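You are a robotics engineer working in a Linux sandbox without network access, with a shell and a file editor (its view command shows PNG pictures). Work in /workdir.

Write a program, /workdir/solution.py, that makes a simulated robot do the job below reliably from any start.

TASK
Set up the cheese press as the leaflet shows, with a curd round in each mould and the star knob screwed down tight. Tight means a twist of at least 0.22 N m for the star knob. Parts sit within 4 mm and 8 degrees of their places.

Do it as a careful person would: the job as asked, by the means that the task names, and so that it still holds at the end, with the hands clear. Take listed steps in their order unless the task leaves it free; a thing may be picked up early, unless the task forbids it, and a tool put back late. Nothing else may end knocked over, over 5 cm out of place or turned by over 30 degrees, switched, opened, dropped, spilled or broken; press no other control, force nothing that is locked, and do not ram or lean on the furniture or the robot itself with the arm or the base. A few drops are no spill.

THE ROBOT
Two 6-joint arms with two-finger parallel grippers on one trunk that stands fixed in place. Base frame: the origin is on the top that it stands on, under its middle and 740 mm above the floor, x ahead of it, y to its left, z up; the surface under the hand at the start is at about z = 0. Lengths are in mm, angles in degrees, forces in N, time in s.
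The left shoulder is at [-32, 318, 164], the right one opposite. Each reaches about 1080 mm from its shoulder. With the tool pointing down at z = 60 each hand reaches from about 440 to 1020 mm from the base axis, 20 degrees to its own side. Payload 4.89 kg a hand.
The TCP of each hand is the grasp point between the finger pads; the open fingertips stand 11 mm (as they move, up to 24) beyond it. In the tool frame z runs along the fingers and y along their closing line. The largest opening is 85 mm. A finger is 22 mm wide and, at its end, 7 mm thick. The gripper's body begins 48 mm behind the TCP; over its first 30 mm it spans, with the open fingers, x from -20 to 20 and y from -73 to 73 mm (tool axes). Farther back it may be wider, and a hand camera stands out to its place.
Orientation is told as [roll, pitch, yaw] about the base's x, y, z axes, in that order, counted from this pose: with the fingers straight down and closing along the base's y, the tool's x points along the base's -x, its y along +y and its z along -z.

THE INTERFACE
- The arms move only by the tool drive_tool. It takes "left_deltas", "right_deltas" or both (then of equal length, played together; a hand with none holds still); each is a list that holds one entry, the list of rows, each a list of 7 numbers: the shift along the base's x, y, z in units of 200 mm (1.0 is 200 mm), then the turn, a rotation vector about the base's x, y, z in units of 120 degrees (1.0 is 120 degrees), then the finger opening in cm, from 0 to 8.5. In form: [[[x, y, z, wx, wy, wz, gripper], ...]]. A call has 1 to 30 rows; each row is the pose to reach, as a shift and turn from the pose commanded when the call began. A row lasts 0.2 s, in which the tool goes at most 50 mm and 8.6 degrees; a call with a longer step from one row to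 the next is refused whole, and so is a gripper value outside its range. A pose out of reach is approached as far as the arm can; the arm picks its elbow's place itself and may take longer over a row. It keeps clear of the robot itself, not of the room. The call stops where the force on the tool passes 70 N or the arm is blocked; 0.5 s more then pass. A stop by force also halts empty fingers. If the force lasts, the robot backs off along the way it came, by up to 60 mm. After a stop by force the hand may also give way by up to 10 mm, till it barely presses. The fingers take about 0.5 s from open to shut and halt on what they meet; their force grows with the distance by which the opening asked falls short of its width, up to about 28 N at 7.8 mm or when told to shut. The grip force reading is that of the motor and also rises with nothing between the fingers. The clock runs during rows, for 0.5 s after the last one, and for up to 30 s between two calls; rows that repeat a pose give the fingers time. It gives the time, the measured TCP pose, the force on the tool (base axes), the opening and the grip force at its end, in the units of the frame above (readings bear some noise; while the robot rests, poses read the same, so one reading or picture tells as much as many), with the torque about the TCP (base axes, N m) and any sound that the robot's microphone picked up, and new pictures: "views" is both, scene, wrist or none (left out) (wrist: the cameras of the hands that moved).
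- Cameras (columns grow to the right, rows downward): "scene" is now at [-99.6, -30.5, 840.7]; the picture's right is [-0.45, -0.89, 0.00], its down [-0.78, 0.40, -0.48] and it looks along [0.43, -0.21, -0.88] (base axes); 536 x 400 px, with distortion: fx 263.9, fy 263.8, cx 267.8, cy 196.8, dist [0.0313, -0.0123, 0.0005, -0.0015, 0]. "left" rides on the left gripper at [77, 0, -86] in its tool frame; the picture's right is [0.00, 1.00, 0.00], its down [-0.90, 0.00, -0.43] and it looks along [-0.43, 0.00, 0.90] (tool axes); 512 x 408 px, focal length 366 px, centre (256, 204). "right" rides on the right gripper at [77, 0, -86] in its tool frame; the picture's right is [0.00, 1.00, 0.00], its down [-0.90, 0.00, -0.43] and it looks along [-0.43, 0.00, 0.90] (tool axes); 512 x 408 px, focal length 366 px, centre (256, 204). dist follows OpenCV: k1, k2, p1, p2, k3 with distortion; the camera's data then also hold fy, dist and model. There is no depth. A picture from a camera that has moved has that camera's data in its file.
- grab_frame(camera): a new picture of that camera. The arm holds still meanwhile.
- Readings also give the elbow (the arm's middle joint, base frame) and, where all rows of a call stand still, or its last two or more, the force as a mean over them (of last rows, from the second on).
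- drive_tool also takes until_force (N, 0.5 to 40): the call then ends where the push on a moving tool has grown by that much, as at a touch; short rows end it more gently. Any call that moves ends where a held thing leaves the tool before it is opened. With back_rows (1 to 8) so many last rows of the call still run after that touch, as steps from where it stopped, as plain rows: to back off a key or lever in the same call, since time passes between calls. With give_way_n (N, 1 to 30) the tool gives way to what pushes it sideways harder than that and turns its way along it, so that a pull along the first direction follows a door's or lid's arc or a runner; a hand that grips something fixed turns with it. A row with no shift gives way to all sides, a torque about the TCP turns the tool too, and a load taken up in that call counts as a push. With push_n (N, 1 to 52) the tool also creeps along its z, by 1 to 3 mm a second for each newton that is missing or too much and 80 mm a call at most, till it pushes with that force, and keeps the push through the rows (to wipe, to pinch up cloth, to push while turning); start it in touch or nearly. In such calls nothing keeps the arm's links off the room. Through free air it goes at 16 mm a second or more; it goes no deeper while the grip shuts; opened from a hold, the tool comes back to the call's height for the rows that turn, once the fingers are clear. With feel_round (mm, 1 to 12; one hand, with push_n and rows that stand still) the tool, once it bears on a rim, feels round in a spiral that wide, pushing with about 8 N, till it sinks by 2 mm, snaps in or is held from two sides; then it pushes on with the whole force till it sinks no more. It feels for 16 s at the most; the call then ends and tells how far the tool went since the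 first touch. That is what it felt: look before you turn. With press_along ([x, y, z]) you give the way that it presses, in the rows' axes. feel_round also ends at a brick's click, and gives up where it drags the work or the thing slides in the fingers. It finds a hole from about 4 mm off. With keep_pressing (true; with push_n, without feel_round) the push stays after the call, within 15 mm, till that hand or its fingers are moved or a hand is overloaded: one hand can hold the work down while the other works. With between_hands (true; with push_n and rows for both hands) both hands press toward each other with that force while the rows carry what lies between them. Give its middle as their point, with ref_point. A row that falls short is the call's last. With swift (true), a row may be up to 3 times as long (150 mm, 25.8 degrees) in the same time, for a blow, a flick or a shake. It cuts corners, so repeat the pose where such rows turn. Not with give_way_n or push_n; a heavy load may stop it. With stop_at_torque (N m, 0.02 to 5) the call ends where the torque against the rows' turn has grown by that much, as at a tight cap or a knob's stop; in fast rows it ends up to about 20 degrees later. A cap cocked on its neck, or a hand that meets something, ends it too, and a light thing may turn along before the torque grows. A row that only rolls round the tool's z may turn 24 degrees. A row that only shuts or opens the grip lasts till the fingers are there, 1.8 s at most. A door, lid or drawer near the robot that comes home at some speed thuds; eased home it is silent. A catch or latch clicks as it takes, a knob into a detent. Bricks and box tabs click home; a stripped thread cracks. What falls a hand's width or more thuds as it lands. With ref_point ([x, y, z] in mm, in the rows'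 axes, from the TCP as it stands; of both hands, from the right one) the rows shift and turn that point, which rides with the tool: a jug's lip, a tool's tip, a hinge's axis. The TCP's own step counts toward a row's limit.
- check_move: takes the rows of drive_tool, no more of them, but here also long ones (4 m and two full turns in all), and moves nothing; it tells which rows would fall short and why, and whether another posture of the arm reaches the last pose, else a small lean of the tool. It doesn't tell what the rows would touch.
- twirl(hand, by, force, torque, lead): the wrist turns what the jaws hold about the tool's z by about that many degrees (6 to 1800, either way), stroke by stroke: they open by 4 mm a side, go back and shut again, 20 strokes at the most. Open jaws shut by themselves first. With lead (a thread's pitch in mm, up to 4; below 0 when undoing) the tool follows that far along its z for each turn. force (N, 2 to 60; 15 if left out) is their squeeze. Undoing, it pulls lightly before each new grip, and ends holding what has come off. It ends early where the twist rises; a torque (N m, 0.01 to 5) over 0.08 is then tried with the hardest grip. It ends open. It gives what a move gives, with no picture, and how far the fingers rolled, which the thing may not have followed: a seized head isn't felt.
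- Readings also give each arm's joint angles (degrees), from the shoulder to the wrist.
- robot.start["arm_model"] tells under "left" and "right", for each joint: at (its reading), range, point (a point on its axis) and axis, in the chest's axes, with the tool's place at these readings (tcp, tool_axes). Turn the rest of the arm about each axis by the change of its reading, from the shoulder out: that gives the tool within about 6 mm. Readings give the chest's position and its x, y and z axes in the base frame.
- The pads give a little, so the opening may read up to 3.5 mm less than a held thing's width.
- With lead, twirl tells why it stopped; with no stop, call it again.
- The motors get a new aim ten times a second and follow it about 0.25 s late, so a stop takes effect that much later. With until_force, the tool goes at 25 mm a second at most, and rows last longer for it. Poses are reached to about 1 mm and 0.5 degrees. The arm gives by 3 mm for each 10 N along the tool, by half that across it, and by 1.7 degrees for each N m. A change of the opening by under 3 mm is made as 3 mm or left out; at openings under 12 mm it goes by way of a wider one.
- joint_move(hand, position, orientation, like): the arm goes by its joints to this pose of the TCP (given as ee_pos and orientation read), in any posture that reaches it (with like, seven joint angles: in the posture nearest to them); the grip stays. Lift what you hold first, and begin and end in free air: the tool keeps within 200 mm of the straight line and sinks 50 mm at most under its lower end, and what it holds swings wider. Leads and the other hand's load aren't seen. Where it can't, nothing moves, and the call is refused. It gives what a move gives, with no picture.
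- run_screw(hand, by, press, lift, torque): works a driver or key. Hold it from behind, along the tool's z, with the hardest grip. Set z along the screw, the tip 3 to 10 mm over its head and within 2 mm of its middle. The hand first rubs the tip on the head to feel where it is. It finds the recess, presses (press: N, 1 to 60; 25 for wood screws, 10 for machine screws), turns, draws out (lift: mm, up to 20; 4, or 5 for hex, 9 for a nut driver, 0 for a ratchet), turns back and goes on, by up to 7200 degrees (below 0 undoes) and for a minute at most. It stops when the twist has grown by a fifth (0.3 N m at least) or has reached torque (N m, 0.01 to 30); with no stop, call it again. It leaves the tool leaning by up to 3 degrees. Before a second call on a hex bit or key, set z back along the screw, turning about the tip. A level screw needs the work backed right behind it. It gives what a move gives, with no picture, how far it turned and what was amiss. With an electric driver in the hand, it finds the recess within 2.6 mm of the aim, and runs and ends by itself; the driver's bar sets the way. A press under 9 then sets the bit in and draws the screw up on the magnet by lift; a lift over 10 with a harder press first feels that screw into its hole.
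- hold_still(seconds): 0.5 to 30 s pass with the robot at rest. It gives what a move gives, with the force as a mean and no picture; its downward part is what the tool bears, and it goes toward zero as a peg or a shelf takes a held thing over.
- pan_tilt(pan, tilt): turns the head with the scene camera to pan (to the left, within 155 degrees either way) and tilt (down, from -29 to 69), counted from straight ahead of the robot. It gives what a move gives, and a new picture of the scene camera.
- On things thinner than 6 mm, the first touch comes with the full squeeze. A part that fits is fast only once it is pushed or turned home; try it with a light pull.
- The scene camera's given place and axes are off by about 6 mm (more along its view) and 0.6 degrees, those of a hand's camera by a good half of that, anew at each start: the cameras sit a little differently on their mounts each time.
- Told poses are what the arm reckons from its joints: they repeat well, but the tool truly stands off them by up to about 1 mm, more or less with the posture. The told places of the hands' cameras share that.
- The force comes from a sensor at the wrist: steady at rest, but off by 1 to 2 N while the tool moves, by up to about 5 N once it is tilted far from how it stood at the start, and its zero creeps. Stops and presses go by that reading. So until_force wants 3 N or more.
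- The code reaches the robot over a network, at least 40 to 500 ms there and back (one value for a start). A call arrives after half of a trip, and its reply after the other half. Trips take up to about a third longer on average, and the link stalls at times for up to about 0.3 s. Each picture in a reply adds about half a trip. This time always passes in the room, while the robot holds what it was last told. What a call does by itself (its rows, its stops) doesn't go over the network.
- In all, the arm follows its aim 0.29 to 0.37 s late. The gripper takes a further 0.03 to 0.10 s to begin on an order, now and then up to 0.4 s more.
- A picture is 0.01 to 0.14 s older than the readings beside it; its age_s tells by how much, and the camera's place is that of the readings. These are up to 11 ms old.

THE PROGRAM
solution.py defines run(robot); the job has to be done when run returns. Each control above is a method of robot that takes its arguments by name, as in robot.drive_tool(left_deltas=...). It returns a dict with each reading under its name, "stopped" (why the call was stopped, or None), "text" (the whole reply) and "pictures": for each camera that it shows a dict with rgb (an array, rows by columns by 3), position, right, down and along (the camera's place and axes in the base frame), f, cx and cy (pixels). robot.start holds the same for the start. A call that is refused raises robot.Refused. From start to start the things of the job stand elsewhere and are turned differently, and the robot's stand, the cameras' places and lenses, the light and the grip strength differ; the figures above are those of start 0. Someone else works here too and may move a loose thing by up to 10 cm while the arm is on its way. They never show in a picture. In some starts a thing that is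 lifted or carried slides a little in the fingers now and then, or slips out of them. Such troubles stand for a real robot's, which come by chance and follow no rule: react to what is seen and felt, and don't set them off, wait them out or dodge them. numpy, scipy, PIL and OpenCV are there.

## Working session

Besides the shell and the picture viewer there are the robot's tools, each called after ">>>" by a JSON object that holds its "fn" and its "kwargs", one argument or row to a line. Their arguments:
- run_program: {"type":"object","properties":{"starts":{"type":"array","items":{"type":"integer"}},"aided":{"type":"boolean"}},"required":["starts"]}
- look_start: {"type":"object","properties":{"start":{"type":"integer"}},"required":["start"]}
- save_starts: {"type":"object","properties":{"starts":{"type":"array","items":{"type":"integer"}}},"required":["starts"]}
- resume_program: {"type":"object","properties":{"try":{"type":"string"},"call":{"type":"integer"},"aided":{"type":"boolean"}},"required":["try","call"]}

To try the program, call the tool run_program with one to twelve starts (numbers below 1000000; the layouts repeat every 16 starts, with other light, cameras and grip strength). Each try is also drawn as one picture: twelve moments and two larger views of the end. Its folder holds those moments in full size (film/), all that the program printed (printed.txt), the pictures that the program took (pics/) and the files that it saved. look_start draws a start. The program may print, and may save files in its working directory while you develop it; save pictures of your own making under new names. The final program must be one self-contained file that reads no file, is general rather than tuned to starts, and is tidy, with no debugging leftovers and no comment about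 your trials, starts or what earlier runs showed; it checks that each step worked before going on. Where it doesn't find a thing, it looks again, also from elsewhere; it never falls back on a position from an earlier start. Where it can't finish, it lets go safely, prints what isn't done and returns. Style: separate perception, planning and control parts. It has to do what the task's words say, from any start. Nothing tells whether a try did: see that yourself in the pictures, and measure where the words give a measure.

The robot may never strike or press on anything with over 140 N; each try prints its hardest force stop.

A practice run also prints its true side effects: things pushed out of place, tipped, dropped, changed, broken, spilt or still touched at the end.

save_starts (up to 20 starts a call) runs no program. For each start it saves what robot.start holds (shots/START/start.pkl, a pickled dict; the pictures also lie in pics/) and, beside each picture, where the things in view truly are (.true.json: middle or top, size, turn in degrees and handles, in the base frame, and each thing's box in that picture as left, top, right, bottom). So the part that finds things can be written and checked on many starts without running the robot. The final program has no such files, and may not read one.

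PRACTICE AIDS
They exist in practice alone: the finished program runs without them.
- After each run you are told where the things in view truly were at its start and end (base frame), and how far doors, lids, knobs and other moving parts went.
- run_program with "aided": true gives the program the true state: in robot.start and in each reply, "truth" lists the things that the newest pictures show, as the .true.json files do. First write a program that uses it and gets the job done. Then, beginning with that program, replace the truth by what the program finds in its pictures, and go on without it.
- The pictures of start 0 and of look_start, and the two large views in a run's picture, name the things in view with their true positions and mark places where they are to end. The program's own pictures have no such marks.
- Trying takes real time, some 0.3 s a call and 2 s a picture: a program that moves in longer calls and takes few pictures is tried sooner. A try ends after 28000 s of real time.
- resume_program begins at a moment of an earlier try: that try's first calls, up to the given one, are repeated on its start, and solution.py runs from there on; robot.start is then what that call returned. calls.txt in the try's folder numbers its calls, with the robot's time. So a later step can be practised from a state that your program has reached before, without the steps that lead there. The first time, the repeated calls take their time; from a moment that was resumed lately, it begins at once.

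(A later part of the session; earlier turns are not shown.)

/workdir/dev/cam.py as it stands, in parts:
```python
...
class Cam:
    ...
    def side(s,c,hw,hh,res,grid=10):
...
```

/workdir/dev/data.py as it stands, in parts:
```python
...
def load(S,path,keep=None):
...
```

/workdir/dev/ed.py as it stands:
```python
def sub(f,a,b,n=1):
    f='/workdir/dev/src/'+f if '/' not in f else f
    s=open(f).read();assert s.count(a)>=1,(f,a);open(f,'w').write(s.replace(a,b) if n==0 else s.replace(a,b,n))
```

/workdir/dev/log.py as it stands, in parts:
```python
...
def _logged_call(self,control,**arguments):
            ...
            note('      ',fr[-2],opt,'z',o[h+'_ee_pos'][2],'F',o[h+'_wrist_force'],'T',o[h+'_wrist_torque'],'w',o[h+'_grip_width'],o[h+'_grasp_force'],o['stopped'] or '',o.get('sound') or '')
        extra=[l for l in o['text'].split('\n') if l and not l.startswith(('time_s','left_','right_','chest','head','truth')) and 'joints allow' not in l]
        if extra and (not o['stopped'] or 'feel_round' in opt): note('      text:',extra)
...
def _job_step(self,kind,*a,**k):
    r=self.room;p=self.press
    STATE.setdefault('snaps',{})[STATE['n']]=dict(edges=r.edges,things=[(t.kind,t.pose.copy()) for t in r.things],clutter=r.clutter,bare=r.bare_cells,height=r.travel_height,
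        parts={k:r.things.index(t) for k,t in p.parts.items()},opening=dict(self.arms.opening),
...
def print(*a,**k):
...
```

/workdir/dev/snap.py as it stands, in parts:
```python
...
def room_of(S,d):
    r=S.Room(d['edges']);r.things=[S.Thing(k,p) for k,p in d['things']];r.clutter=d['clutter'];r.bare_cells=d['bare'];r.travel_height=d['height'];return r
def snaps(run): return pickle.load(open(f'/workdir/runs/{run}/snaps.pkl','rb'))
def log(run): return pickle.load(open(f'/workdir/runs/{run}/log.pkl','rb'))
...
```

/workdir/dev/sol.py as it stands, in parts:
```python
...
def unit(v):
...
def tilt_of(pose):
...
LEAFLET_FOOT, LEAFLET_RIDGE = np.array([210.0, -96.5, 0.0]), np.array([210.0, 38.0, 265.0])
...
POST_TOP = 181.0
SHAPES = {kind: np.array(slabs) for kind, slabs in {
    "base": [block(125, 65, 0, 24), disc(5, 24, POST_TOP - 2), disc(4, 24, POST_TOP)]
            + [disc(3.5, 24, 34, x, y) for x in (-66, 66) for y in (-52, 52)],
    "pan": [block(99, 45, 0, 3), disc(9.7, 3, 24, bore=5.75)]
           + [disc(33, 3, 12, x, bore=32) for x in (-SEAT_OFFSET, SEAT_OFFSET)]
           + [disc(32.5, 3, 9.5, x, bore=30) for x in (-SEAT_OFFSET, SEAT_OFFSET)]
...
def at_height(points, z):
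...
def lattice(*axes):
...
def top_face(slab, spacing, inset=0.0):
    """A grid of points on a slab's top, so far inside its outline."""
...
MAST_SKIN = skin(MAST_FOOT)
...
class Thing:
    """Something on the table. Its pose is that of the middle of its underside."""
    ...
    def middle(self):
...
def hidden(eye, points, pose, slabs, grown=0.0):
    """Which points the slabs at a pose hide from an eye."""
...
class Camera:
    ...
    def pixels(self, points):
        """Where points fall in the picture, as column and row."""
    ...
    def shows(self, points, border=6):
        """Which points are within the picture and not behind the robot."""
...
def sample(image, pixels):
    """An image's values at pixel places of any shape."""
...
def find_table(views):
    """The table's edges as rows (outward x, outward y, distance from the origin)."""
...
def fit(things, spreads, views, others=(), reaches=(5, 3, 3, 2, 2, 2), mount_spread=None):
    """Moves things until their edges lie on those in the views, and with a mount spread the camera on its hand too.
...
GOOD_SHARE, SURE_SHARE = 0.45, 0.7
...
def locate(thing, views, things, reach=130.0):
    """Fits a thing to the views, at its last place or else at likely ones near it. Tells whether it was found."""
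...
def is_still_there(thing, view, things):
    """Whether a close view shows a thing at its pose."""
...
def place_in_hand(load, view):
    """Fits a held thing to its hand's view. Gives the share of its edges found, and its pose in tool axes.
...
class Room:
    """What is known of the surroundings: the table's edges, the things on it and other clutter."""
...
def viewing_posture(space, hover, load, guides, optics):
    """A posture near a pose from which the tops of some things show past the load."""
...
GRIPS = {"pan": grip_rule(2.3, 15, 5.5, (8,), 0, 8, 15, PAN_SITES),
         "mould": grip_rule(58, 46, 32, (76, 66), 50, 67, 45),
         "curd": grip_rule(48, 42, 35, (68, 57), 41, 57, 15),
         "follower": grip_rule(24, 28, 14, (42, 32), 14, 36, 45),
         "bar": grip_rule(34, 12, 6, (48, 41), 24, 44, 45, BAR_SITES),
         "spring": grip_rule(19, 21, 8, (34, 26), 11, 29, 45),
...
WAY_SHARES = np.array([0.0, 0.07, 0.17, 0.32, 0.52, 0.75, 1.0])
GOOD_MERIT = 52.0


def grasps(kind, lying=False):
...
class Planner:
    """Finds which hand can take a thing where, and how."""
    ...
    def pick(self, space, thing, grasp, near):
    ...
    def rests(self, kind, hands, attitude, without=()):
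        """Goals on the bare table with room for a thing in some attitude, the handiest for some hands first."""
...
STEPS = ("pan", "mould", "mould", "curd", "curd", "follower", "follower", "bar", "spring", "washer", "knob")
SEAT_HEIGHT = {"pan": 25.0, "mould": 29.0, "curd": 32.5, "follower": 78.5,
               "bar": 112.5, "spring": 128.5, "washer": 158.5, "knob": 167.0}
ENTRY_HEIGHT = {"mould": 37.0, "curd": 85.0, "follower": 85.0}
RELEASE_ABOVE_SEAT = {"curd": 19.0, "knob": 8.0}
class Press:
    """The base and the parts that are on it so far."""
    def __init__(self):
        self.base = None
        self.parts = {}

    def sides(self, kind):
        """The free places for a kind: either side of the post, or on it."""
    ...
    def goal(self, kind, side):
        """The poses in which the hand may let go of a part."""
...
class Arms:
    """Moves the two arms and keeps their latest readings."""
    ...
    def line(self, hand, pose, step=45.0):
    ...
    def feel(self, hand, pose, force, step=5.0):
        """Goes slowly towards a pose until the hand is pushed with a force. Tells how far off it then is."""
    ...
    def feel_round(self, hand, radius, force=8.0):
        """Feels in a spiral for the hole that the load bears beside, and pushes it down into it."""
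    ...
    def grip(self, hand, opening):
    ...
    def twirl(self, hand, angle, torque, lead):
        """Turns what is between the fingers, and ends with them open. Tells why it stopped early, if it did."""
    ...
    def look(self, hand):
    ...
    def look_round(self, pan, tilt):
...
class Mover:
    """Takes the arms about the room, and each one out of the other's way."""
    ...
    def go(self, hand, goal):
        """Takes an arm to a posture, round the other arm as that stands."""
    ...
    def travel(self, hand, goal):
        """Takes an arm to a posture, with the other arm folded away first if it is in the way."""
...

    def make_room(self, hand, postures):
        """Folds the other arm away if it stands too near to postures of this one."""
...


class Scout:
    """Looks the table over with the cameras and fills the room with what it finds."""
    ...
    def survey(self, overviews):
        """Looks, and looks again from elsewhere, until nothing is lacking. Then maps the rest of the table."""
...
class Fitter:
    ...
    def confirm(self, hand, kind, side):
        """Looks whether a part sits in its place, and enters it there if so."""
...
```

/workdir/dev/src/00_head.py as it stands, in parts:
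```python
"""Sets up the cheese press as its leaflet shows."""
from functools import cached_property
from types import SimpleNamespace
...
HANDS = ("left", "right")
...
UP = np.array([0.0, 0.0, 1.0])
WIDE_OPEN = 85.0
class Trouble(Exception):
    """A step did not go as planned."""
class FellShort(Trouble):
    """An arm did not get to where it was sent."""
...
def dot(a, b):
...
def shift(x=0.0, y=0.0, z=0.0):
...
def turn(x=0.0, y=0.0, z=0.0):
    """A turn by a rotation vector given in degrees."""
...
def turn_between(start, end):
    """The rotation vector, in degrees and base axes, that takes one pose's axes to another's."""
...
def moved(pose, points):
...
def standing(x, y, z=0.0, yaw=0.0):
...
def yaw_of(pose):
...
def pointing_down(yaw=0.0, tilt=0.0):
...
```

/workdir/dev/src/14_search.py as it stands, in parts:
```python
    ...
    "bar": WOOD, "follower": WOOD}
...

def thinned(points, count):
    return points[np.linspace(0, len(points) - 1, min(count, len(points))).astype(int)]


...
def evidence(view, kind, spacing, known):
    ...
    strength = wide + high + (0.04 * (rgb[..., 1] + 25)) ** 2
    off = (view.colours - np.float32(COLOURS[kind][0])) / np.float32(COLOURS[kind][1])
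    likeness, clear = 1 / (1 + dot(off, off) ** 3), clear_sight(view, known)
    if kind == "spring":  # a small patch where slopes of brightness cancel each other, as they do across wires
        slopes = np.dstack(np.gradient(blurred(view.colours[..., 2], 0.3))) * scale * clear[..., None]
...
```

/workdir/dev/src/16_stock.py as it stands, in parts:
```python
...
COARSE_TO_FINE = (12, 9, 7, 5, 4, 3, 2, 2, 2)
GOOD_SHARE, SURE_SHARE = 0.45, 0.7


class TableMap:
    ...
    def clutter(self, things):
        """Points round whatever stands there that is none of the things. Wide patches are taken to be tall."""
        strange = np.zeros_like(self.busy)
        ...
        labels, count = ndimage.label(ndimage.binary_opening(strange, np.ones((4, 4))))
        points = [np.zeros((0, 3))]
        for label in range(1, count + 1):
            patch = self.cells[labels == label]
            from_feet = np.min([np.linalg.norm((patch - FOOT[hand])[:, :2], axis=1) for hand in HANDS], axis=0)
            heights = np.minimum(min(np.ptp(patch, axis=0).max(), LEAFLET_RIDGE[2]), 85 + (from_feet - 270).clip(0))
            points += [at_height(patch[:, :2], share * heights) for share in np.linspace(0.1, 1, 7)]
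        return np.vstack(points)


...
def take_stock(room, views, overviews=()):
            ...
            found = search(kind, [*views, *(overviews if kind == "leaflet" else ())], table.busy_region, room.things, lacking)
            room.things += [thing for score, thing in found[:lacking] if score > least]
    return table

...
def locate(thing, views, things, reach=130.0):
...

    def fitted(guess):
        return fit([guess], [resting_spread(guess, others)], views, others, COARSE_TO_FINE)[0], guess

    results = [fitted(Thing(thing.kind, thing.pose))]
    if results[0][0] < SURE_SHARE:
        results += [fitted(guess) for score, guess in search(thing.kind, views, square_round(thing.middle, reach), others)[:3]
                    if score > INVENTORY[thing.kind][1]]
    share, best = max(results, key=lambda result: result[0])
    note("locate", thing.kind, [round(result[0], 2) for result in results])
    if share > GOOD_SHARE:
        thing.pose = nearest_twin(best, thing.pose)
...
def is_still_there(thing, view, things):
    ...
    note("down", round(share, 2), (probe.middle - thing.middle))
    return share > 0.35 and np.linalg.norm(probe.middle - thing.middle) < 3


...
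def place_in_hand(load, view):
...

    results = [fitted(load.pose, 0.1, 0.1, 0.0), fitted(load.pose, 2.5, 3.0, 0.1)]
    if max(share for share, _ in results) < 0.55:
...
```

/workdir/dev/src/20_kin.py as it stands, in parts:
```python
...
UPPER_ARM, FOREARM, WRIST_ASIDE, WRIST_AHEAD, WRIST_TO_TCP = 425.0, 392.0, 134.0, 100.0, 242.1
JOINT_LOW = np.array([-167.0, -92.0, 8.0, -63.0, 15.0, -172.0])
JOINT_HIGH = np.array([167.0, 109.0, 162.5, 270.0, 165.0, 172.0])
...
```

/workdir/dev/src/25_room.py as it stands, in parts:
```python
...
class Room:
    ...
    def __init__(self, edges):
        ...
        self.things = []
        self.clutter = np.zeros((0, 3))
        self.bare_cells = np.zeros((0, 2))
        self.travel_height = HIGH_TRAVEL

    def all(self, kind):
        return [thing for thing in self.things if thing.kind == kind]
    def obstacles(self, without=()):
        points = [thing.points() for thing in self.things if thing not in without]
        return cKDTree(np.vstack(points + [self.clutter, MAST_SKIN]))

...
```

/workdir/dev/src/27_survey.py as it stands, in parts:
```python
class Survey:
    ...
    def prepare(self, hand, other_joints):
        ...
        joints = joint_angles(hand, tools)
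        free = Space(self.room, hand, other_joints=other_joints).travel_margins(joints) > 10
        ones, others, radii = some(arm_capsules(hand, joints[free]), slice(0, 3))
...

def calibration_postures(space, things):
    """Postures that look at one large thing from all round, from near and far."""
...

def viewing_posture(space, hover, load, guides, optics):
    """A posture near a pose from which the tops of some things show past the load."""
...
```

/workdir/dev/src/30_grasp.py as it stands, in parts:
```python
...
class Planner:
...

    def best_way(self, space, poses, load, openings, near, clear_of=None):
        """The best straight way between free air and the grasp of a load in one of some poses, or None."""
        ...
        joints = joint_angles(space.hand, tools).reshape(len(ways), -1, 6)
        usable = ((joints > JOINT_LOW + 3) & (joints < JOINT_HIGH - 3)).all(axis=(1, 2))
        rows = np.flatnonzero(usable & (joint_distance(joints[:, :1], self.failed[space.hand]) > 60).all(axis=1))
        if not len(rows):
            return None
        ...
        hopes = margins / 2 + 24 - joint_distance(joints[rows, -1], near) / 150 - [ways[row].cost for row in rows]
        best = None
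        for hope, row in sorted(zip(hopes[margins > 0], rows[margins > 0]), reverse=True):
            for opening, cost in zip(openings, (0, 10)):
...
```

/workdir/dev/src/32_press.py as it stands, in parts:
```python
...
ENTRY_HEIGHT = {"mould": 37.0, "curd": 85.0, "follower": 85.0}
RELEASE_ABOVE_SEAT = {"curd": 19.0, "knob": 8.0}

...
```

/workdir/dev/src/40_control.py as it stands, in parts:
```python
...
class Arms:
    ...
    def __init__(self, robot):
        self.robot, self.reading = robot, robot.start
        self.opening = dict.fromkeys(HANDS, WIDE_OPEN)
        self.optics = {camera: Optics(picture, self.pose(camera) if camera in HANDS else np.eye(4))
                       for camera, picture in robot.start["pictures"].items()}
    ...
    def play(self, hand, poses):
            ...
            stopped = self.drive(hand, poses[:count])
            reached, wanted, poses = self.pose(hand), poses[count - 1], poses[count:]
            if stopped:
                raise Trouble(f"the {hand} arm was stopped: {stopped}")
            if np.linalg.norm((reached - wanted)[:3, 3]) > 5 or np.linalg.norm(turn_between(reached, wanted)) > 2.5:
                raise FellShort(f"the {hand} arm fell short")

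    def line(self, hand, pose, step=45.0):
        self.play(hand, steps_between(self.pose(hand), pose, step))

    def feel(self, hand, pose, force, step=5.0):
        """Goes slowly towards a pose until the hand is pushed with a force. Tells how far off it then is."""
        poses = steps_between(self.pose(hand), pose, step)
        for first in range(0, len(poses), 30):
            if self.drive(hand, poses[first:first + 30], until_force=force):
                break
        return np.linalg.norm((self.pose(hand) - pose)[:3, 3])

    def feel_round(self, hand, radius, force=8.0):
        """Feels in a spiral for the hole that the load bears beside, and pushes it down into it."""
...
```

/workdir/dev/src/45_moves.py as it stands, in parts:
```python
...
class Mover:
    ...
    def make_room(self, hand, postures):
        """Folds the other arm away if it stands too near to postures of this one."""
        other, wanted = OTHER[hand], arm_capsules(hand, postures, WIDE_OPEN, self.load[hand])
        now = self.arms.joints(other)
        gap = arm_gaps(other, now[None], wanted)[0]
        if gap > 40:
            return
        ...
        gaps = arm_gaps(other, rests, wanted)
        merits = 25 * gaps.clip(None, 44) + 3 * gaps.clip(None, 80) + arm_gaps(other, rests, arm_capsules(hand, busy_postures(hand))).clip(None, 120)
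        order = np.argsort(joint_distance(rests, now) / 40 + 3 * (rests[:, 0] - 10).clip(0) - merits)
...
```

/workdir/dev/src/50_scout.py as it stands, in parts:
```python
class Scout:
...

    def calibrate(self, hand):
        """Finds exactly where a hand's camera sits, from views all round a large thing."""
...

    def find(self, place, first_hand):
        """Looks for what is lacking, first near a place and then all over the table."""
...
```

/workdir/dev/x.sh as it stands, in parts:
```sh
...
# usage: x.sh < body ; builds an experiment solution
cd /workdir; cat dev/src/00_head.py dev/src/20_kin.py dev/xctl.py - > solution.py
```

View /workdir/view/a.png

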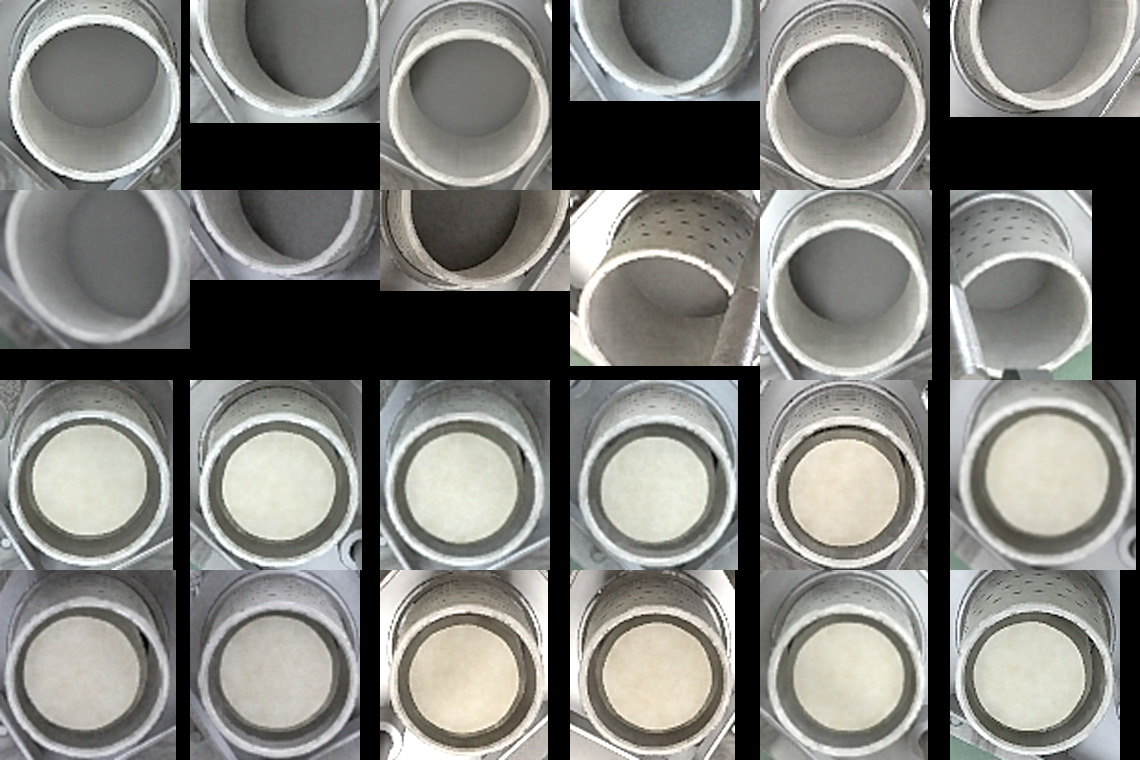

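```bash
cd /workdir/dev; export OMP_NUM_THREADS=1 OPENBLAS_NUM_THREADS=1
python3 - <<'E'
from ed import sub
sub('00_head.py','from functools import','from contextlib import contextmanager\nfrom functools import')
# ---- colour
sub('14_search.py','''def thinned(points, count):''','''def colour_likeness(colours, kind):
    off = (colours - np.float32(COLOURS[kind][0])) / np.float32(COLOURS[kind][1])
    return 1 / (1 + dot(off, off) ** 3)


def thinned(points, count):''')
sub('14_search.py','''    off = (view.colours - np.float32(COLOURS[kind][0])) / np.float32(COLOURS[kind][1])
    likeness, clear = 1 / (1 + dot(off, off) ** 3), clear_sight(view, known)
''','''    likeness, clear = colour_likeness(view.colours, kind), clear_sight(view, known)
''')
# ---- clutter
sub('16_stock.py','''        """Points round whatever stands there that is none of the things. Wide patches are taken to be tall."""''',
'''        """Heaps of points round whatever stands there that is none of the things. Wide ones are taken to be tall."""''')
sub('16_stock.py','''        points = [np.zeros((0, 3))]
        for label in range(1, count + 1):
            patch = self.cells[labels == label]
            from_feet = np.min([np.linalg.norm((patch - FOOT[hand])[:, :2], axis=1) for hand in HANDS], axis=0)
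            heights = np.minimum(min(np.ptp(patch, axis=0).max(), LEAFLET_RIDGE[2]), 85 + (from_feet - 270).clip(0))
            points += [at_height(patch[:, :2], share * heights) for share in np.linspace(0.1, 1, 7)]
        return np.vstack(points)
''','''        heaps = []
        for label in range(1, count + 1):
            patch = self.cells[labels == label][:, :2]
            height = np.clip(1.3 * np.ptp(patch, axis=0).max(), CLUTTER_HEIGHT, LEAFLET_RIDGE[2])
            heaps.append(np.vstack([at_height(patch, z) for z in np.linspace(15, height, 7)]))
        return heaps
''')
sub('16_stock.py','''GOOD_SHARE, SURE_SHARE = 0.45, 0.7
''','''GOOD_SHARE, SURE_SHARE = 0.45, 0.7
CLUTTER_HEIGHT = 120.0
''')
sub('16_stock.py','''            room.things += [thing for score, thing in found[:lacking] if score > least]
''','''            for score, thing in found[:lacking]:
                if score > least:
                    room.add(thing)
''')
sub('16_stock.py','''    def fitted(guess):
        return fit([guess], [resting_spread(guess, others)], views, others, COARSE_TO_FINE)[0], guess

    results = [fitted(Thing(thing.kind, thing.pose))]
    if results[0][0] < SURE_SHARE:
        results += [fitted(guess) for score, guess in search(thing.kind, views, square_round(thing.middle, reach), others)[:3]
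                    if score > INVENTORY[thing.kind][1]]
    share, best = max(results, key=lambda result: result[0])
    note("locate", thing.kind, [round(result[0], 2) for result in results])
''','''    def fitted(guess, bonus=0.0):
        share = fit([guess], [resting_spread(guess, others)], views, others, COARSE_TO_FINE)[0]
        return share + bonus, share, guess

    results = [fitted(Thing(thing.kind, thing.pose))]
    if results[0][0] < SURE_SHARE or is_lying(thing):
        found = search(thing.kind, views, square_round(thing.middle, reach), others)[:3]
        results += [fitted(guess, score / 2) for score, guess in found if score > INVENTORY[thing.kind][1]]
    _, share, best = max(results, key=lambda result: result[0])
    note("locate", thing.kind, [np.round(result[:2], 2).tolist() for result in results])
''')
sub('16_stock.py','''np.linalg.norm(probe.middle - thing.middle) < 3
''','''np.linalg.norm(probe.middle - thing.middle) < 5


def colour_share(thing, view, others):
    """How much of a thing's top has the right colour in a view."""
    points = moved(thing.pose, np.vstack([top_face(slab, 2.0, 2.0) for slab in SHAPES[thing.kind]]) + 0.3 * UP)
    seen = view.shows(points)
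    for other in [thing, *others]:
        seen &= ~hidden(view.pose[:3, 3], points, other.pose, SHAPES[other.kind])
    return colour_likeness(sample(view.colours, view.pixels(points[seen])), thing.kind).sum() / (seen.sum() + 10)


def seated_part(kind, seat, views, things):
    """The part that the views show on a seat, or None. Within a mould, edges are unsure and the colour decides."""
    parts = [Thing(kind, seat @ turn(z=yaw)) for yaw in (range(0, 60, 10) if kind == "knob" else (0,))]
    shares = [fit([part], [upright_spread(kind, 2.0, 0.7, 0.5)], views, things, COARSE_TO_FINE[2:])[0] for part in parts]
    part, share = parts[np.argmax(shares)], max(shares)
    note("placed", len(views), round(share, 2), (part.pose - seat)[:3, 3], turn_between(seat, part.pose), [round(float(colour_share(part, view, things)), 2) for view in views])
    if kind in ("curd", "follower"):
        present = share > 0.35 and max(colour_share(part, view, things) for view in views) > 0.5
    else:
        present = share > 0.55
    if not present or np.linalg.norm((part.pose - seat)[:3, 3]) > 4.5:
        return None
    return Thing(kind, standing(*part.pose[:2, 3], seat[2, 3], yaw_of(part.pose)))
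''')
sub('16_stock.py','fitted(load.pose, 2.5, 3.0, 0.1)]','fitted(load.pose, 2.5, 3.0, 0.2 if load.kind == "spring" else 0.1)]')
sub('25_room.py','''        self.clutter = np.zeros((0, 3))
''','''        self.clutter = [self.far_strip()]
''')
sub('25_room.py','''    def all(self, kind):''','''    def far_strip(self):
        """Points over the table's far side. Tall things are assumed there until the table has been mapped."""
        far = np.argmin(self.edges[:, 2] + np.roll(self.edges[:, 2], 2) - self.edges[:, 0])
        points = at_height(lattice(*[np.arange(-1300.0, 1301.0, 20.0)] * 2), CLUTTER_HEIGHT)
        insets = self.within_edges(points)
        return points[(insets.min(axis=1) > 0) & (insets[:, far] < 230)]

    def add(self, thing):
        """Enters a thing, in place of any clutter that it accounts for."""
        self.things.append(thing)
        self.clutter = [heap for heap in self.clutter if np.linalg.norm((heap.mean(axis=0) - thing.middle)[:2]) > 40
                        or thing.kind == "leaflet"]

    def all(self, kind):''')
sub('25_room.py','np.vstack(points + [self.clutter, MAST_SKIN])','np.vstack([*points, *self.clutter, MAST_SKIN])')
# ---- views round a thing
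sub('27_survey.py','''.travel_margins(joints) > 10''','''.travel_margins(joints) > 18''')
s=open('src/27_survey.py').read()
a=s.index('def calibration_postures');b=s.index('def viewing_posture')
s=s[:a]+'''def postures_round(space, thing):
    """Postures that look at a thing from all round, from near and far, in the order of the wrist's roll."""
    top, postures = (*thing.middle[:2], thing.points()[:, 2].max()), []
    for sector in range(6):
        tools = np.array([shift(*top) @ pointing_down(60 * sector + yaw) @ shift(-aside, 0, -height)
                          for height in ((70.0, 110.0), (150.0, 110.0))[sector % 2]
                          for aside in (35.0, 0.0, 70.0) for yaw in (0, 20, -20)])
        joints = joint_angles(space.hand, tools)
        postures += list(joints[space.travel_margins(joints) > 5][:1])
    return np.reshape(sorted(postures, key=lambda posture: posture[5]), (-1, 6))


def calibration_postures(space, things):
    """Postures round the first of the large things that can be looked at from nearly all sides."""
    best = np.zeros((0, 6))
    large = [thing for kind in INVENTORY if kind != "leaflet" for thing in things if thing.kind == kind]
    for thing in large[:5]:
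        if len(best) < 5:
            best = max(best, postures_round(space, thing), key=len)
    return best


'''+s[b:]
open('src/27_survey.py','w').write(s)
s=open('src/50_scout.py').read()
a=s.index('    def calibrate(self');b=s.index('    def find(self')
s=s[:a]+'''    def views_from(self, hand, postures):
        """The views from some postures, taken in turn from the nearer end."""
        if len(postures):
            self.mover.make_room(hand, densely(np.vstack([self.arms.joints(hand), postures])))
        order = -1 if self.arms.joints(hand)[5] > 0 else 1
        return [view for posture in postures[::order] for view in self.view_from(hand, posture)]

    def calibrate(self, hand):
        """Finds exactly where a hand's camera sits, from views all round a large thing."""
        views = self.views_from(hand, calibration_postures(Space(self.room, hand), self.room.things))
        if len(views) > 2:
            self.arms.optics[hand].mount = calibrate(views, self.room.things)

    def close_views(self, thing):
        """Up to three views of a thing from near by, taken with the hand that gets round it best."""
        rounds = {hand: postures_round(Space(self.room, hand), thing) for hand in HANDS}
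        hand = max(HANDS, key=lambda hand: len(rounds[hand]))
        return self.views_from(hand, thinned(rounds[hand], 3))

'''+s[b:]
open('src/50_scout.py','w').write(s)
# ---- planner: soft penalty
sub('30_grasp.py','''    def best_way(self''','''    @contextmanager
    def trying(self, hand, way):
        """Holds any trouble that comes up against a way, so that others are preferred afterwards."""
        try:
            yield
        except Trouble:
            self.failed[hand] = np.vstack([self.failed[hand], way.joints[0]])
            raise

    def best_way(self''')
sub('30_grasp.py','''        usable = ((joints > JOINT_LOW + 3) & (joints < JOINT_HIGH - 3)).all(axis=(1, 2))
        rows = np.flatnonzero(usable & (joint_distance(joints[:, :1], self.failed[space.hand]) > 60).all(axis=1))
''','''        rows = np.flatnonzero(((joints > JOINT_LOW + 3) & (joints < JOINT_HIGH - 3)).all(axis=(1, 2)))
''')
sub('30_grasp.py','''        best = None
        for hope''','''        hopes -= 12 * (joint_distance(joints[rows, :1], self.failed[space.hand]) < 120).sum(axis=1)
        best = None
        for hope''')
sub('20_kin.py','-92.0, 8.0,','-92.0, 12.0,')
sub('32_press.py','"curd": 19.0','"curd": 21.5')
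sub('40_control.py','''            if self.drive(hand, poses[first:first + 30], until_force=force):
                break
        return np.linalg.norm((self.pose(hand) - pose)[:3, 3])
''','''            if self.drive(hand, poses[first:first + 30], until_force=force):
                return np.linalg.norm((self.pose(hand) - pose)[:3, 3])
        self.check_arrival(hand, pose)
        return 0.0
''')
sub('40_control.py','''            reached, wanted, poses = self.pose(hand), poses[count - 1], poses[count:]
            if stopped:
                raise Trouble(f"the {hand} arm was stopped: {stopped}")
            if np.linalg.norm((reached - wanted)[:3, 3]) > 5 or np.linalg.norm(turn_between(reached, wanted)) > 2.5:
                raise FellShort(f"the {hand} arm fell short")
''','''            if stopped:
                raise Trouble(f"the {hand} arm was stopped: {stopped}")
            self.check_arrival(hand, poses[count - 1])
            poses = poses[count:]

    def check_arrival(self, hand, wanted):
        reached = self.pose(hand)
        if np.linalg.norm((reached - wanted)[:3, 3]) > 4 or np.linalg.norm(turn_between(reached, wanted)) > 2.5:
            self.shortfalls += 1
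            raise FellShort(f"the {hand} arm fell short")
''')
sub('40_control.py','''        self.opening = dict.fromkeys(HANDS, WIDE_OPEN)
''','''        self.opening, self.shortfalls = dict.fromkeys(HANDS, WIDE_OPEN), 0
''')
sub('45_moves.py','''        """Folds the other arm away if it stands too near to postures of this one."""''',
'''        """Folds the other arm away if it stands too near to postures of this one; after shortfalls, farther."""''')
sub('45_moves.py','''        gap = arm_gaps(other, now[None], wanted)[0]
        if gap > 40:''','''        gap, enough = arm_gaps(other, now[None], wanted)[0], min(44 + 8 * self.arms.shortfalls, 76)
        if gap > enough:''')
sub('45_moves.py','25 * gaps.clip(None, 44) + 3 * gaps.clip(None, 80)','25 * gaps.clip(None, enough + 4) + 3 * gaps.clip(None, 90)')
E
grep -n "joint 3\|range" ../start0/*.json | head -3; python3 - <<'E'
import pickle,glob
d=pickle.load(open(sorted(glob.glob('/workdir/shots/*/start.pkl'))[0],'rb'));print([j['range'] for j in d['arm_model']['left']['joints']] if 'joints' in d['arm_model']['left'] else d['arm_model']['left'])
import snap
for l in snap.log('019_start14'):
    if l['n'] in(180,183,187): print(snap.joints(l,'left'))
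E
```

```text
{'at': [42.16, 9.03, 0.0, 83.28, 92.25, 90.02, 42.05], 'range': [[-170.0, 170.0], [-95.0, 112.0], [0.0, 0.0], [2.0, 164.0], [-66.0, 273.0], [-170.0, 170.0], [-175.0, 175.0]], 'point': [[60.0, 420.0, 0.0], [-32.6, 317.7, 0.0], [-32.6, 317.7, 0.0], [104.7, 370.1, 419.8], [395.1, 107.2, 404.0], [309.8, 13.0, 404.0], [383.9, -54.0, 303.9]], 'axis': [[0.0, 0.0, -1.0], [0.6712, 0.7413, 0.0], [0.0, 0.0, 0.0], [0.6712, 0.7413, 0.0], [-0.6712, -0.7413, 0.0], [0.7413, -0.6712, -0.0011], [0.0005, -0.001, 1.0]], 'slides': [False, False, False, False, False, False, False], 'tcp': [383.8, -53.9, 161.8], 'tool_axes': [[-1.0, 0.002, 0.0005], [0.002, 1.0, 0.001], [-0.0005, 0.001, -1.0]]}
[ 67.9  67.   14.   77.   77.8 -81.4]
[ 68.8  66.2  27.8  88.2  80.1 -80.4]
[ 68.6  73.5   1.1  68.8  79.9 -80.6]grep: ../start0/*.json: No such file or directory
```

```bash
cd /workdir/dev; export OMP_NUM_THREADS=1 OPENBLAS_NUM_THREADS=1; python3 - <<'E'
from ed import sub
sub('20_kin.py','-92.0, 12.0,','-92.0, 8.0,')
sub('30_grasp.py','''        hopes -= 12 *''','''        hopes -= (STRETCHED_ELBOW - joints[rows, :, 2].min(axis=1)).clip(0)
        hopes -= 12 *''')
sub('30_grasp.py','GOOD_MERIT = 52.0\n','GOOD_MERIT = 52.0\nSTRETCHED_ELBOW = 26.0\n')
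E
cat > src/55_handle.py <<'E'
class Handler:
    """Takes things, keeps an eye on them in the fingers and sets them down."""

    def __init__(self, arms, mover, planner):
        self.arms, self.mover, self.room, self.planner = arms, mover, mover.room, planner
        self.way_back = dict.fromkeys(HANDS)
        self.last_loss = None

    def held(self, hand):
        load = self.mover.load[hand]
        return Thing(load.kind, self.arms.pose(hand) @ load.pose)

    def go_in(self, hand, hover):
        """Goes to where a straight way down begins, and keeps that place to come back to."""
        self.arms.line(hand, hover)
        self.way_back[hand] = hover[:3, 3]

    def come_out(self, hand):
        """Goes back along the straight way, if the hand is on one, as far as the arm reaches."""
        if self.way_back[hand] is not None:
            pose = self.arms.pose(hand)
            with suppress(FellShort):
                self.arms.line(hand, shift(*(self.way_back[hand] - pose[:3, 3])) @ pose, 18.0)
            self.way_back[hand] = None

    def forget(self, hand, thing):
        """Notes that a thing has to be looked for."""
        self.last_loss = thing.middle, hand
        if thing in self.room.things:
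            self.room.things.remove(thing)

    def take(self, plan):
        """Grips a thing. Tells if it did, rather than finding that the plan no longer fits."""
        arms, hand, thing = self.arms, plan.hand, plan.thing
        self.mover.make_room(hand, np.vstack([plan.pick.joints, plan.place.joints]))
        arms.opening[hand] = plan.pick.opening
        self.mover.travel(hand, plan.pick.joints[-1])
        grasp, planned = inverse(thing.pose) @ plan.pick.end, thing.points()
        if not locate(thing, [arms.look(hand)], self.room.things):
            self.forget(hand, thing)
            raise Trouble(f"the {thing.kind} is not where it was seen")
        change = np.linalg.norm(thing.points() - planned, axis=1).max()
        note("hover", thing.kind, round(change, 1), thing.pose[:3, 3], round(tilt_of(thing.pose), 1))
        if change > np.clip(plan.pick.gap - 1.5, 2.0, 6.0):
            return False
        self.go_in(hand, shift(*plan.pick.out) @ thing.pose @ grasp)
        if arms.feel(hand, thing.pose @ grasp, 5.0) > 2.0:
            raise Trouble(f"the hand was stopped on its way to the {thing.kind}")
        if not is_still_there(thing, arms.look(hand), self.room.things):
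            raise Trouble(f"the {thing.kind} is not between the fingers")
        in_hand = inverse(arms.pose(hand)) @ thing.pose @ grasp @ inverse(plan.grasp.pose)
        arms.grip(hand, GRIPS[thing.kind].hold)
        if not self.width_fits(hand, thing.kind):
            width = arms.width(hand)
            arms.grip(hand, plan.pick.opening)
            raise Trouble(f"the fingers closed to {width:.0f} mm on the {thing.kind}")
        self.room.things.remove(thing)
        self.mover.load[hand] = Thing(thing.kind, shift(y=(inverse(plan.grasp.pose) - in_hand)[1, 3]) @ in_hand)
        return True

    def width_fits(self, hand, kind):
        rule = GRIPS[kind]
        least = rule.hold - 3.5 if kind == "curd" else max(1.2, rule.width - 4.5)
        return least < self.arms.width(hand) < rule.width + 3

    def check_load(self, hand):
        """Measures how the load sits in the fingers, and gives the view. A load that is gone is forgotten."""
        load, view = self.mover.load[hand], self.arms.look(hand)
        share, pose = place_in_hand(load, view)
        if share < 0.25 or not self.width_fits(hand, load.kind):
            self.forget(hand, self.let_go(hand))
            raise Trouble(f"the {load.kind} has slipped out of the fingers")
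        load.pose = pose
        return view

    def way_to(self, hand, goal):
        """The straight way down to a goal for the load as it sits now, or None."""
        return self.planner.place(Space(self.room, hand), self.mover.load[hand], goal, self.arms.joints(hand))

    def let_go(self, hand):
        """Opens the fingers and gives the thing that was held."""
        thing = self.held(hand)
        self.arms.grip(hand, max(GRIPS[thing.kind].release, self.arms.opening[hand]))
        self.mover.load[hand] = None
        return thing

    def set_down(self, hand, goals):
        """Sets the load down at the first of some goals on the table that it can be taken to."""
        arms, load = self.arms, self.mover.load[hand]
        way = next(filter(None, (self.way_to(hand, goal) for goal in goals)), None)
        if way is None:
            raise Trouble(f"there is no room to set the {load.kind} down")
        pose = way.end @ load.pose
        with self.planner.trying(hand, way):
            self.mover.travel(hand, way.joints[-1])
            self.check_load(hand)
            end = pose @ inverse(load.pose)
            self.go_in(hand, shift(*way.out) @ end)
            if arms.feel(hand, shift(*10 * unit(way.out)) @ end, 4.0) > 2.0:
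                raise Trouble(f"something is in the way of the {load.kind}")
            arms.feel(hand, shift(z=-2.0) @ end, 3.0, 1.5)
        self.room.add(Thing(self.let_go(hand).kind, pose))
        self.come_out(hand)

    def free(self, hand):
        """Gets a hand out into free air, and sets down on the table whatever it holds."""
        self.come_out(hand)
        load = self.mover.load[hand]
        if load:
            self.check_load(hand)
            self.set_down(hand, self.planner.rests(load.kind, [hand], np.eye(4)))


TIGHT = 0.35
THREAD_LEAD = 1.5


class Fitter:
    """Puts held parts into the press."""

    def __init__(self, handler, scout, press):
        self.handler, self.scout, self.press = handler, scout, press
        self.arms, self.mover, self.room = handler.arms, handler.mover, handler.room

    def find_guides(self, hand, guides, view):
        """Measures where the things are that the load has to fit."""
        others, before = self.room.things + [self.handler.held(hand)], [guide.pose for guide in guides]
        spreads = [upright_spread(guide.kind, 3.0, 0.5, 0.05) for guide in guides]
        shares = fit(guides, spreads, [view], others, COARSE_TO_FINE)
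        note("guides", np.round(shares, 2).tolist(), [(guide.pose - pose)[:3, 3] for guide, pose in zip(guides, before)])
        for guide, share, pose in zip(guides, shares, before):
            guide.pose = guide.pose if share > GOOD_SHARE else pose
        if shares[0] <= GOOD_SHARE:
            self.press.in_doubt = True
            raise Trouble(f"the {guides[0].kind} is not as it was")

    def insert(self, hand, side):
        """Takes the load to the press, lowers it onto its seat and lets go."""
        handler, press, load = self.handler, self.press, self.mover.load[hand]
        guides, way = press.guides(load.kind, side), handler.way_to(hand, press.goal(load.kind, side))
        if way is None or load.kind == "knob" and way.end[2, 2] > -0.995:
            raise Trouble(f"the {load.kind} sits badly in the fingers")
        twin = turn(z=yaw_of(inverse(press.seat(load.kind, side)) @ way.end @ load.pose))
        with handler.planner.trying(hand, way):
            self.mover.make_room(hand, way.joints)
            hover = shift(*way.out) @ way.end
            self.mover.travel(hand, viewing_posture(self.mover.space(hand), hover, load, guides, self.arms.optics[hand]))
            self.find_guides(hand, guides, handler.check_load(hand))
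            self.seat_load(hand, press.seat(load.kind, side) @ twin, way.out[2])
        if load.kind == "knob":
            self.tighten(hand)
        handler.let_go(hand)
        handler.come_out(hand)

    def seat_load(self, hand, seat, rise):
        """Brings the load down onto a seat from so high above where it is let go, slowly where it may catch."""
        arms, load = self.arms, self.mover.load[hand]
        entry = ENTRY_HEIGHT.get(load.kind, POST_TOP) - SEAT_HEIGHT[load.kind]
        last = RELEASE_ABOVE_SEAT.get(load.kind, 0.0)

        def above(height):
            return shift(z=height) @ seat @ inverse(load.pose)

        self.handler.go_in(hand, above(last + rise))
        if arms.feel(hand, above(entry + 10), 5.0) > 2.0:
            raise Trouble(f"something is in the way of the {load.kind}")
        self.handler.check_load(hand)
        arms.line(hand, above(entry + 5))
        self.lower(hand, seat, max(entry - 9, last), 1.5)
        if entry - 9 > last + 10:
            self.lower(hand, seat, last + 10, 5.0)
        self.lower(hand, seat, last, 1.5, overshoot=0.0 if load.kind == "curd" else 2.0)

    def lower(self, hand, seat, height, step, overshoot=0.0):
        """Lowers the load straight down to a height above its seat, feeling round where it catches."""
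        def still_to_go():
            return self.handler.held(hand).pose[2, 3] - seat[2, 3] - height

        kind = self.mover.load[hand].kind
        for attempts_left in (2, 1, 0):
            if still_to_go() + overshoot > 0.5:
                self.arms.feel(hand, shift(z=-still_to_go() - overshoot) @ self.arms.pose(hand), 3.0 + step, step)
            note("lowered", height, round(still_to_go(), 1))
            if still_to_go() < (5.0 if kind in ("pan", "curd") else 3.0):
                return
            if kind == "curd" or not attempts_left:
                raise Trouble(f"the {kind} does not go in")
            self.arms.feel_round(hand, 4.0)

    def tighten(self, hand):
        """Screws the knob down until the twist has twice risen to what is tight."""
        arms, post, stops = self.arms, self.press.base.pose[:2, 3], 0
        for angle in (360, *[1800] * 8):
            stopped = arms.twirl(hand, angle, TIGHT, THREAD_LEAD)
            stops = stops + 1 if stopped and "torque asked" in stopped else 0
            if stops == 2:
                return
            pose = arms.pose(hand)
            arms.line(hand, shift(*post, pose[2, 3]) @ pointing_down(yaw_of(pose) + 180))
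        raise Trouble("the knob does not get tight")

    def confirm(self, hand, kind, side):
        """Looks, if need be twice, whether a part that was let go over the press sits in its place, and enters it."""
        seat, things = self.press.seat(kind, side), self.room.things
        if np.linalg.norm((self.arms.pose(hand) - seat)[:2, 3]) > 130:
            return False
        part = seated_part(kind, seat, [self.arms.look(hand)], things)
        if part is None and (views := self.scout.close_views(Thing(kind, seat))):
            part = seated_part(kind, seat, views, things)
        if part:
            self.room.add(part)
            self.press.parts[kind, side] = part
        return part is not None

    def find_press(self):
        """Finds the base again, and moves the parts on it along with it."""
        base, before = self.press.base, self.press.base.pose
        views = self.scout.close_views(base)
        if not views or not locate(base, views, [base]):
            raise Trouble("the press base was not found again")
        for part in self.press.parts.values():
            part.pose = base.pose @ inverse(before) @ part.pose
        self.press.in_doubt = False
E
cat > src/60_job.py <<'E'
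# =============================================================================
# THE JOB
# =============================================================================

ATTEMPTS = 14


class Job:
    """Sets up the press, step by step."""

    def __init__(self, robot):
        self.arms, self.press = Arms(robot), Press()
        self.room = self.mover = self.planner = self.scout = self.handler = self.fitter = None

    def prepare(self):
        """Finds the table and everything on it, and where the hands' cameras sit."""
        overviews = [self.arms.view("scene")]
        for hand in HANDS:
            pose = self.arms.pose(hand)
            self.arms.line(hand, shift(z=max(0.0, 340 - pose[2, 3])) @ pose)
        overviews += [self.arms.look_round(pan, 55) for pan in (-60, 55)]
        self.equip(Room(find_table(overviews)))
        self.scout.survey(overviews)
        if not self.room.all("base"):
            raise Trouble("the press base was not found")
        for hand in HANDS[::-1]:
            self.scout.calibrate(hand)
        self.press.base = self.room.all("base")[0]

    def equip(self, room):
        self.room, self.mover, self.planner = room, Mover(self.arms, room), Planner(room)
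        self.scout, self.handler = Scout(self.arms, self.mover), Handler(self.arms, self.mover, self.planner)
        self.fitter = Fitter(self.handler, self.scout, self.press)

    def loose(self, kind):
        """The parts of a kind that lie on the table. What has gone missing is looked for first."""
        def known():
            return [thing for thing in self.room.all(kind) if thing not in self.press.parts.values()]

        if self.handler.last_loss or not known():
            place, hand = self.handler.last_loss or (self.press.base.middle, HANDS[0])
            self.handler.last_loss = None
            self.scout.find(place, hand)
        if not known():
            raise Trouble(f"the {kind} was not found")
        return known()

    def plan(self, kind):
        """The best plan to take a part to the press, or else to a handier place. Failing both, takes a closer look."""
        parts, postures = self.loose(kind), {hand: self.arms.joints(hand) for hand in HANDS}
        tasks = [(part, self.press.goal(kind, side)) for part in parts for side in self.press.sides(kind)]
        for way in (self.planner.direct, self.planner.staged):
            plans = [plan for part, goal in tasks if (plan := way(part, goal, postures))]
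            if plans:
                return max(plans, key=lambda plan: plan.merit)
        for part in parts:
            views = self.scout.close_views(part)
            if views and not locate(part, views, self.room.things):
                self.handler.forget(HANDS[0], part)
        raise Trouble(f"no hand can take the {kind} as it was seen")

    def deliver(self, plan):
        """Takes a gripped part to its goal. Tells whether it then sits in the press."""
        handler, hand, kind, side = self.handler, plan.hand, plan.thing.kind, plan.goal.side
        for _ in range(3):
            with reporting():
                handler.come_out(hand)
                handler.check_load(hand)
                if side is None:
                    handler.set_down(hand, [plan.goal])
                    return False
                self.fitter.insert(hand, side)
            if not self.mover.load[hand] or self.press.in_doubt:
                break
        if self.mover.load[hand] or side is None:
            return False
        handler.come_out(hand)
        place = self.arms.pose(hand)[:3, 3]
        seated = self.fitter.confirm(hand, kind, side)
        handler.last_loss = None if seated else (place, hand)
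        return seated

    def step(self, kind):
        """Fits one part of a kind."""
        for _ in range(ATTEMPTS):
            with reporting():
                for hand in HANDS:
                    self.handler.free(hand)
                if self.press.in_doubt:
                    self.fitter.find_press()
                plan = self.plan(kind)
                note("plan", kind, plan.hand, plan.grasp.tilt, plan.goal.side, round(plan.pick.gap), round(plan.merit))
                with self.planner.trying(plan.hand, plan.pick):
                    taken = self.handler.take(plan)
                if taken and self.deliver(plan):
                    return
        raise Trouble(f"the {kind} could not be fitted")

    def do(self):
        self.prepare()
        for kind in STEPS[len(self.press.parts):]:
            self.step(kind)

    def withdraw(self):
        """Sets down whatever is still held, and raises the hands clear of the work."""
        for hand in HANDS if self.handler else ():
            for _ in range(3):
                with reporting():
                    self.handler.free(hand)
                    self.mover.lift_clear(hand)
                    break


@contextmanager
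def reporting():
    """Prints any trouble that comes up, and carries on."""
    try:
        yield
    except Trouble as trouble:
        print(f"Setback: {trouble}.")


def run(robot):
    job = Job(robot)
    try:
        job.do()
        print("The press is set up and its knob is tight.")
    except Trouble as trouble:
        print(f"Stopped: {trouble}. Not done: {', '.join(STEPS[len(job.press.parts):])}.")
    job.withdraw()
E
python3 - <<'E'
from ed import sub
sub('00_head.py','import contextmanager','import contextmanager, suppress')
sub('32_press.py','''        self.parts = {}
''','''        self.parts = {}
        self.in_doubt = False
''')
sub('45_moves.py','''    def make_room(self''','''    def lift_clear(self, hand):
        """Raises a hand well above the press, or as far towards that as there is room."""
        pose = self.arms.pose(hand)
        joints = joint_angles(hand, np.array([shift(z=z) @ pose for z in (100, 60, 30)]))
        free = joints[self.space(hand).travel_margins(joints, self.arms.opening[hand]) > 5]
        if pose[2, 3] < POST_TOP + 140 and len(free):
            self.go(hand, free[0])

    def make_room(self''')
sub('./log.py',"and 'joints allow' not in l]","and 'joints allow' not in l and 'hardest press' not in l]")
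sub('./log.py',"clutter=r.clutter,","clutter=list(r.clutter),")
sub('./snap.py',"r.clutter=d['clutter']","r.clutter=d['clutter'] if isinstance(d['clutter'],list) else [d['clutter']]")
E
cat aid.py; python3 build.py -o sol.py; python3 build.py log.py; cat build.py
```

```text
import pickle,time
KIND={'drip pan':'pan','cheese mould':'mould','curd round':'curd','wooden follower':'follower','press bar':'bar','press spring':'spring','thrust washer':'washer','star knob':'knob','cheese slate':'slate','leaflet':'leaflet','drying board':'board','press base':'base'}
LOG=[]
def logged(arms,tag,extra=None):
    o=arms.reading
    LOG.append(dict(tag=tag,extra=extra,reading={k:o[k] for k in o if k not in('pictures','text','arm_model')},picture={c:dict(p,rgb=cv2.imencode('.png',p['rgb'])[1]) for c,p in o['pictures'].items()}))
def savelog(): pickle.dump(LOG,open('log.pkl','wb'))
def note(*a):
    with open('notes.txt','a') as f: print(*a,file=f)
def layout_room(s):
    room=Room(np.array(LAYOUTS[s]['edges']));room.travel_height=LOW_TRAVEL
    for k,x,y,z,yaw,tilt,foot in LAYOUTS[s]['things']:
        if k in SKINS:
            pose=standing(x,y,0 if tilt else foot,yaw)
            if tilt==90: pose=standing(x,y,9.7,yaw+90)@turn(y=90)@shift(z=-14.5)
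            elif tilt: pose=standing(x,y,z-23,yaw)
            room.things.append(Thing(k,pose))
        else: room.clutter=np.vstack([room.clutter,skin([disc(65,0,90,x,y)],12)])
    return room
def which_layout(robot):
    T=robot.start['truth']
    return max(LAYOUTS,key=lambda s:sum(any(np.hypot(t['centre'][0]-u[1],t['centre'][1]-u[2])<3 for u in LAYOUTS[s]['things']) for t in T))
def aided_start(robot):
    arms=Arms(robot);room=layout_room(which_layout(robot));mover=Mover(arms,room)
    for h in HANDS:
        p=arms.pose(h);p[2,3]=max(p[2,3],340);arms.line(h,p)
    return arms,room,mover
"""build.py [extra files...] : joins dev/src/*.py (and extras) into solution.py ; with -o path to write elsewhere"""
import glob,sys
a=sys.argv[1:];out='/workdir/solution.py'
if '-o' in a: i=a.index('-o');out=a[i+1];del a[i:i+2]
parts=[open(f).read().strip('\n') for f in sorted(glob.glob('/workdir/dev/src/*.py'))+a]
open(out,'w').write('\n\n\n'.join(parts)+'\n')
```

```bash
cd /workdir/dev; export OMP_NUM_THREADS=1 OPENBLAS_NUM_THREADS=1; python3 - <<'E'
from ed import sub
sub('./aid.py','room.travel_height=LOW_TRAVEL','room.travel_height=LOW_TRAVEL;room.clutter=[]')
sub('./aid.py','room.clutter=np.vstack([room.clutter,skin([disc(65,0,90,x,y)],12)])','room.clutter.append(skin([disc(65,0,135,x,y)],12))')
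E
cat > mkresume.py <<'E'
"""mkresume.py RUN CALL : builds solution.py that restores the snapshot taken at that call (a STEP)"""
import sys,snap,pickle,base64,zlib,os
run,n=sys.argv[1],int(sys.argv[2]);sn=snap.snaps(run);d=sn[n]
if not isinstance(d['clutter'],list): d['clutter']=[d['clutter']]
blob=base64.b64encode(zlib.compress(pickle.dumps(d))).decode()
open('/tmp/res.py','w').write(f'''
import base64,zlib
def _prepare(self):
    d=pickle.loads(zlib.decompress(base64.b64decode("{blob}")))
    r=Room(d['edges']);r.things=[Thing(k,p) for k,p in d['things']];r.clutter=d['clutter'];r.bare_cells=d['bare'];r.travel_height=d['height']
    self.equip(r);self.press.base=r.all('base')[0];self.press.parts={{k:r.things[i] for k,i in d['parts'].items()}};self.arms.opening=d['opening']
    for c,(cit,lens,mount,tables) in d['optics'].items():
        o=self.arms.optics[c]=Optics.__new__(Optics);o.camera_in_tool,o.lens,o.mount,o.tables=cit,SimpleNamespace(**lens),mount,tables
    STATE['n']={n}
Job.prepare=_prepare
''')
os.system('python3 build.py log.py /tmp/res.py '+' '.join(sys.argv[3:]))
E
(python3 t10.py 0 1 2 3 4 5 6 7 > /tmp/a.txt 2>&1 &) ; python3 t10.py 8 9 10 11 12 13 14 15 > /tmp/b.txt 2>&1; sleep 45; cat /tmp/a.txt /tmp/b.txt | grep -v "    rest" ; python3 mkresume.py 019_start14 258
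```

```text
layout 0
  skip knob
  robot time 76 cpu 3
layout 1
  robot time 94 cpu 5
layout 2
  robot time 86 cpu 4
layout 3
  robot time 116 cpu 5
layout 4
  robot time 80 cpu 4
layout 5
  robot time 106 cpu 7
layout 6
  robot time 100 cpu 4
layout 7
  robot time 84 cpu 4
layout 8
  robot time 96 cpu 6
layout 9
  robot time 89 cpu 4
layout 10
  robot time 91 cpu 5
layout 11
  robot time 115 cpu 6
layout 12
  robot time 92 cpu 4
layout 13
  robot time 95 cpu 4
layout 14
  robot time 106 cpu 6
layout 15
  robot time 81 cpu 4
```

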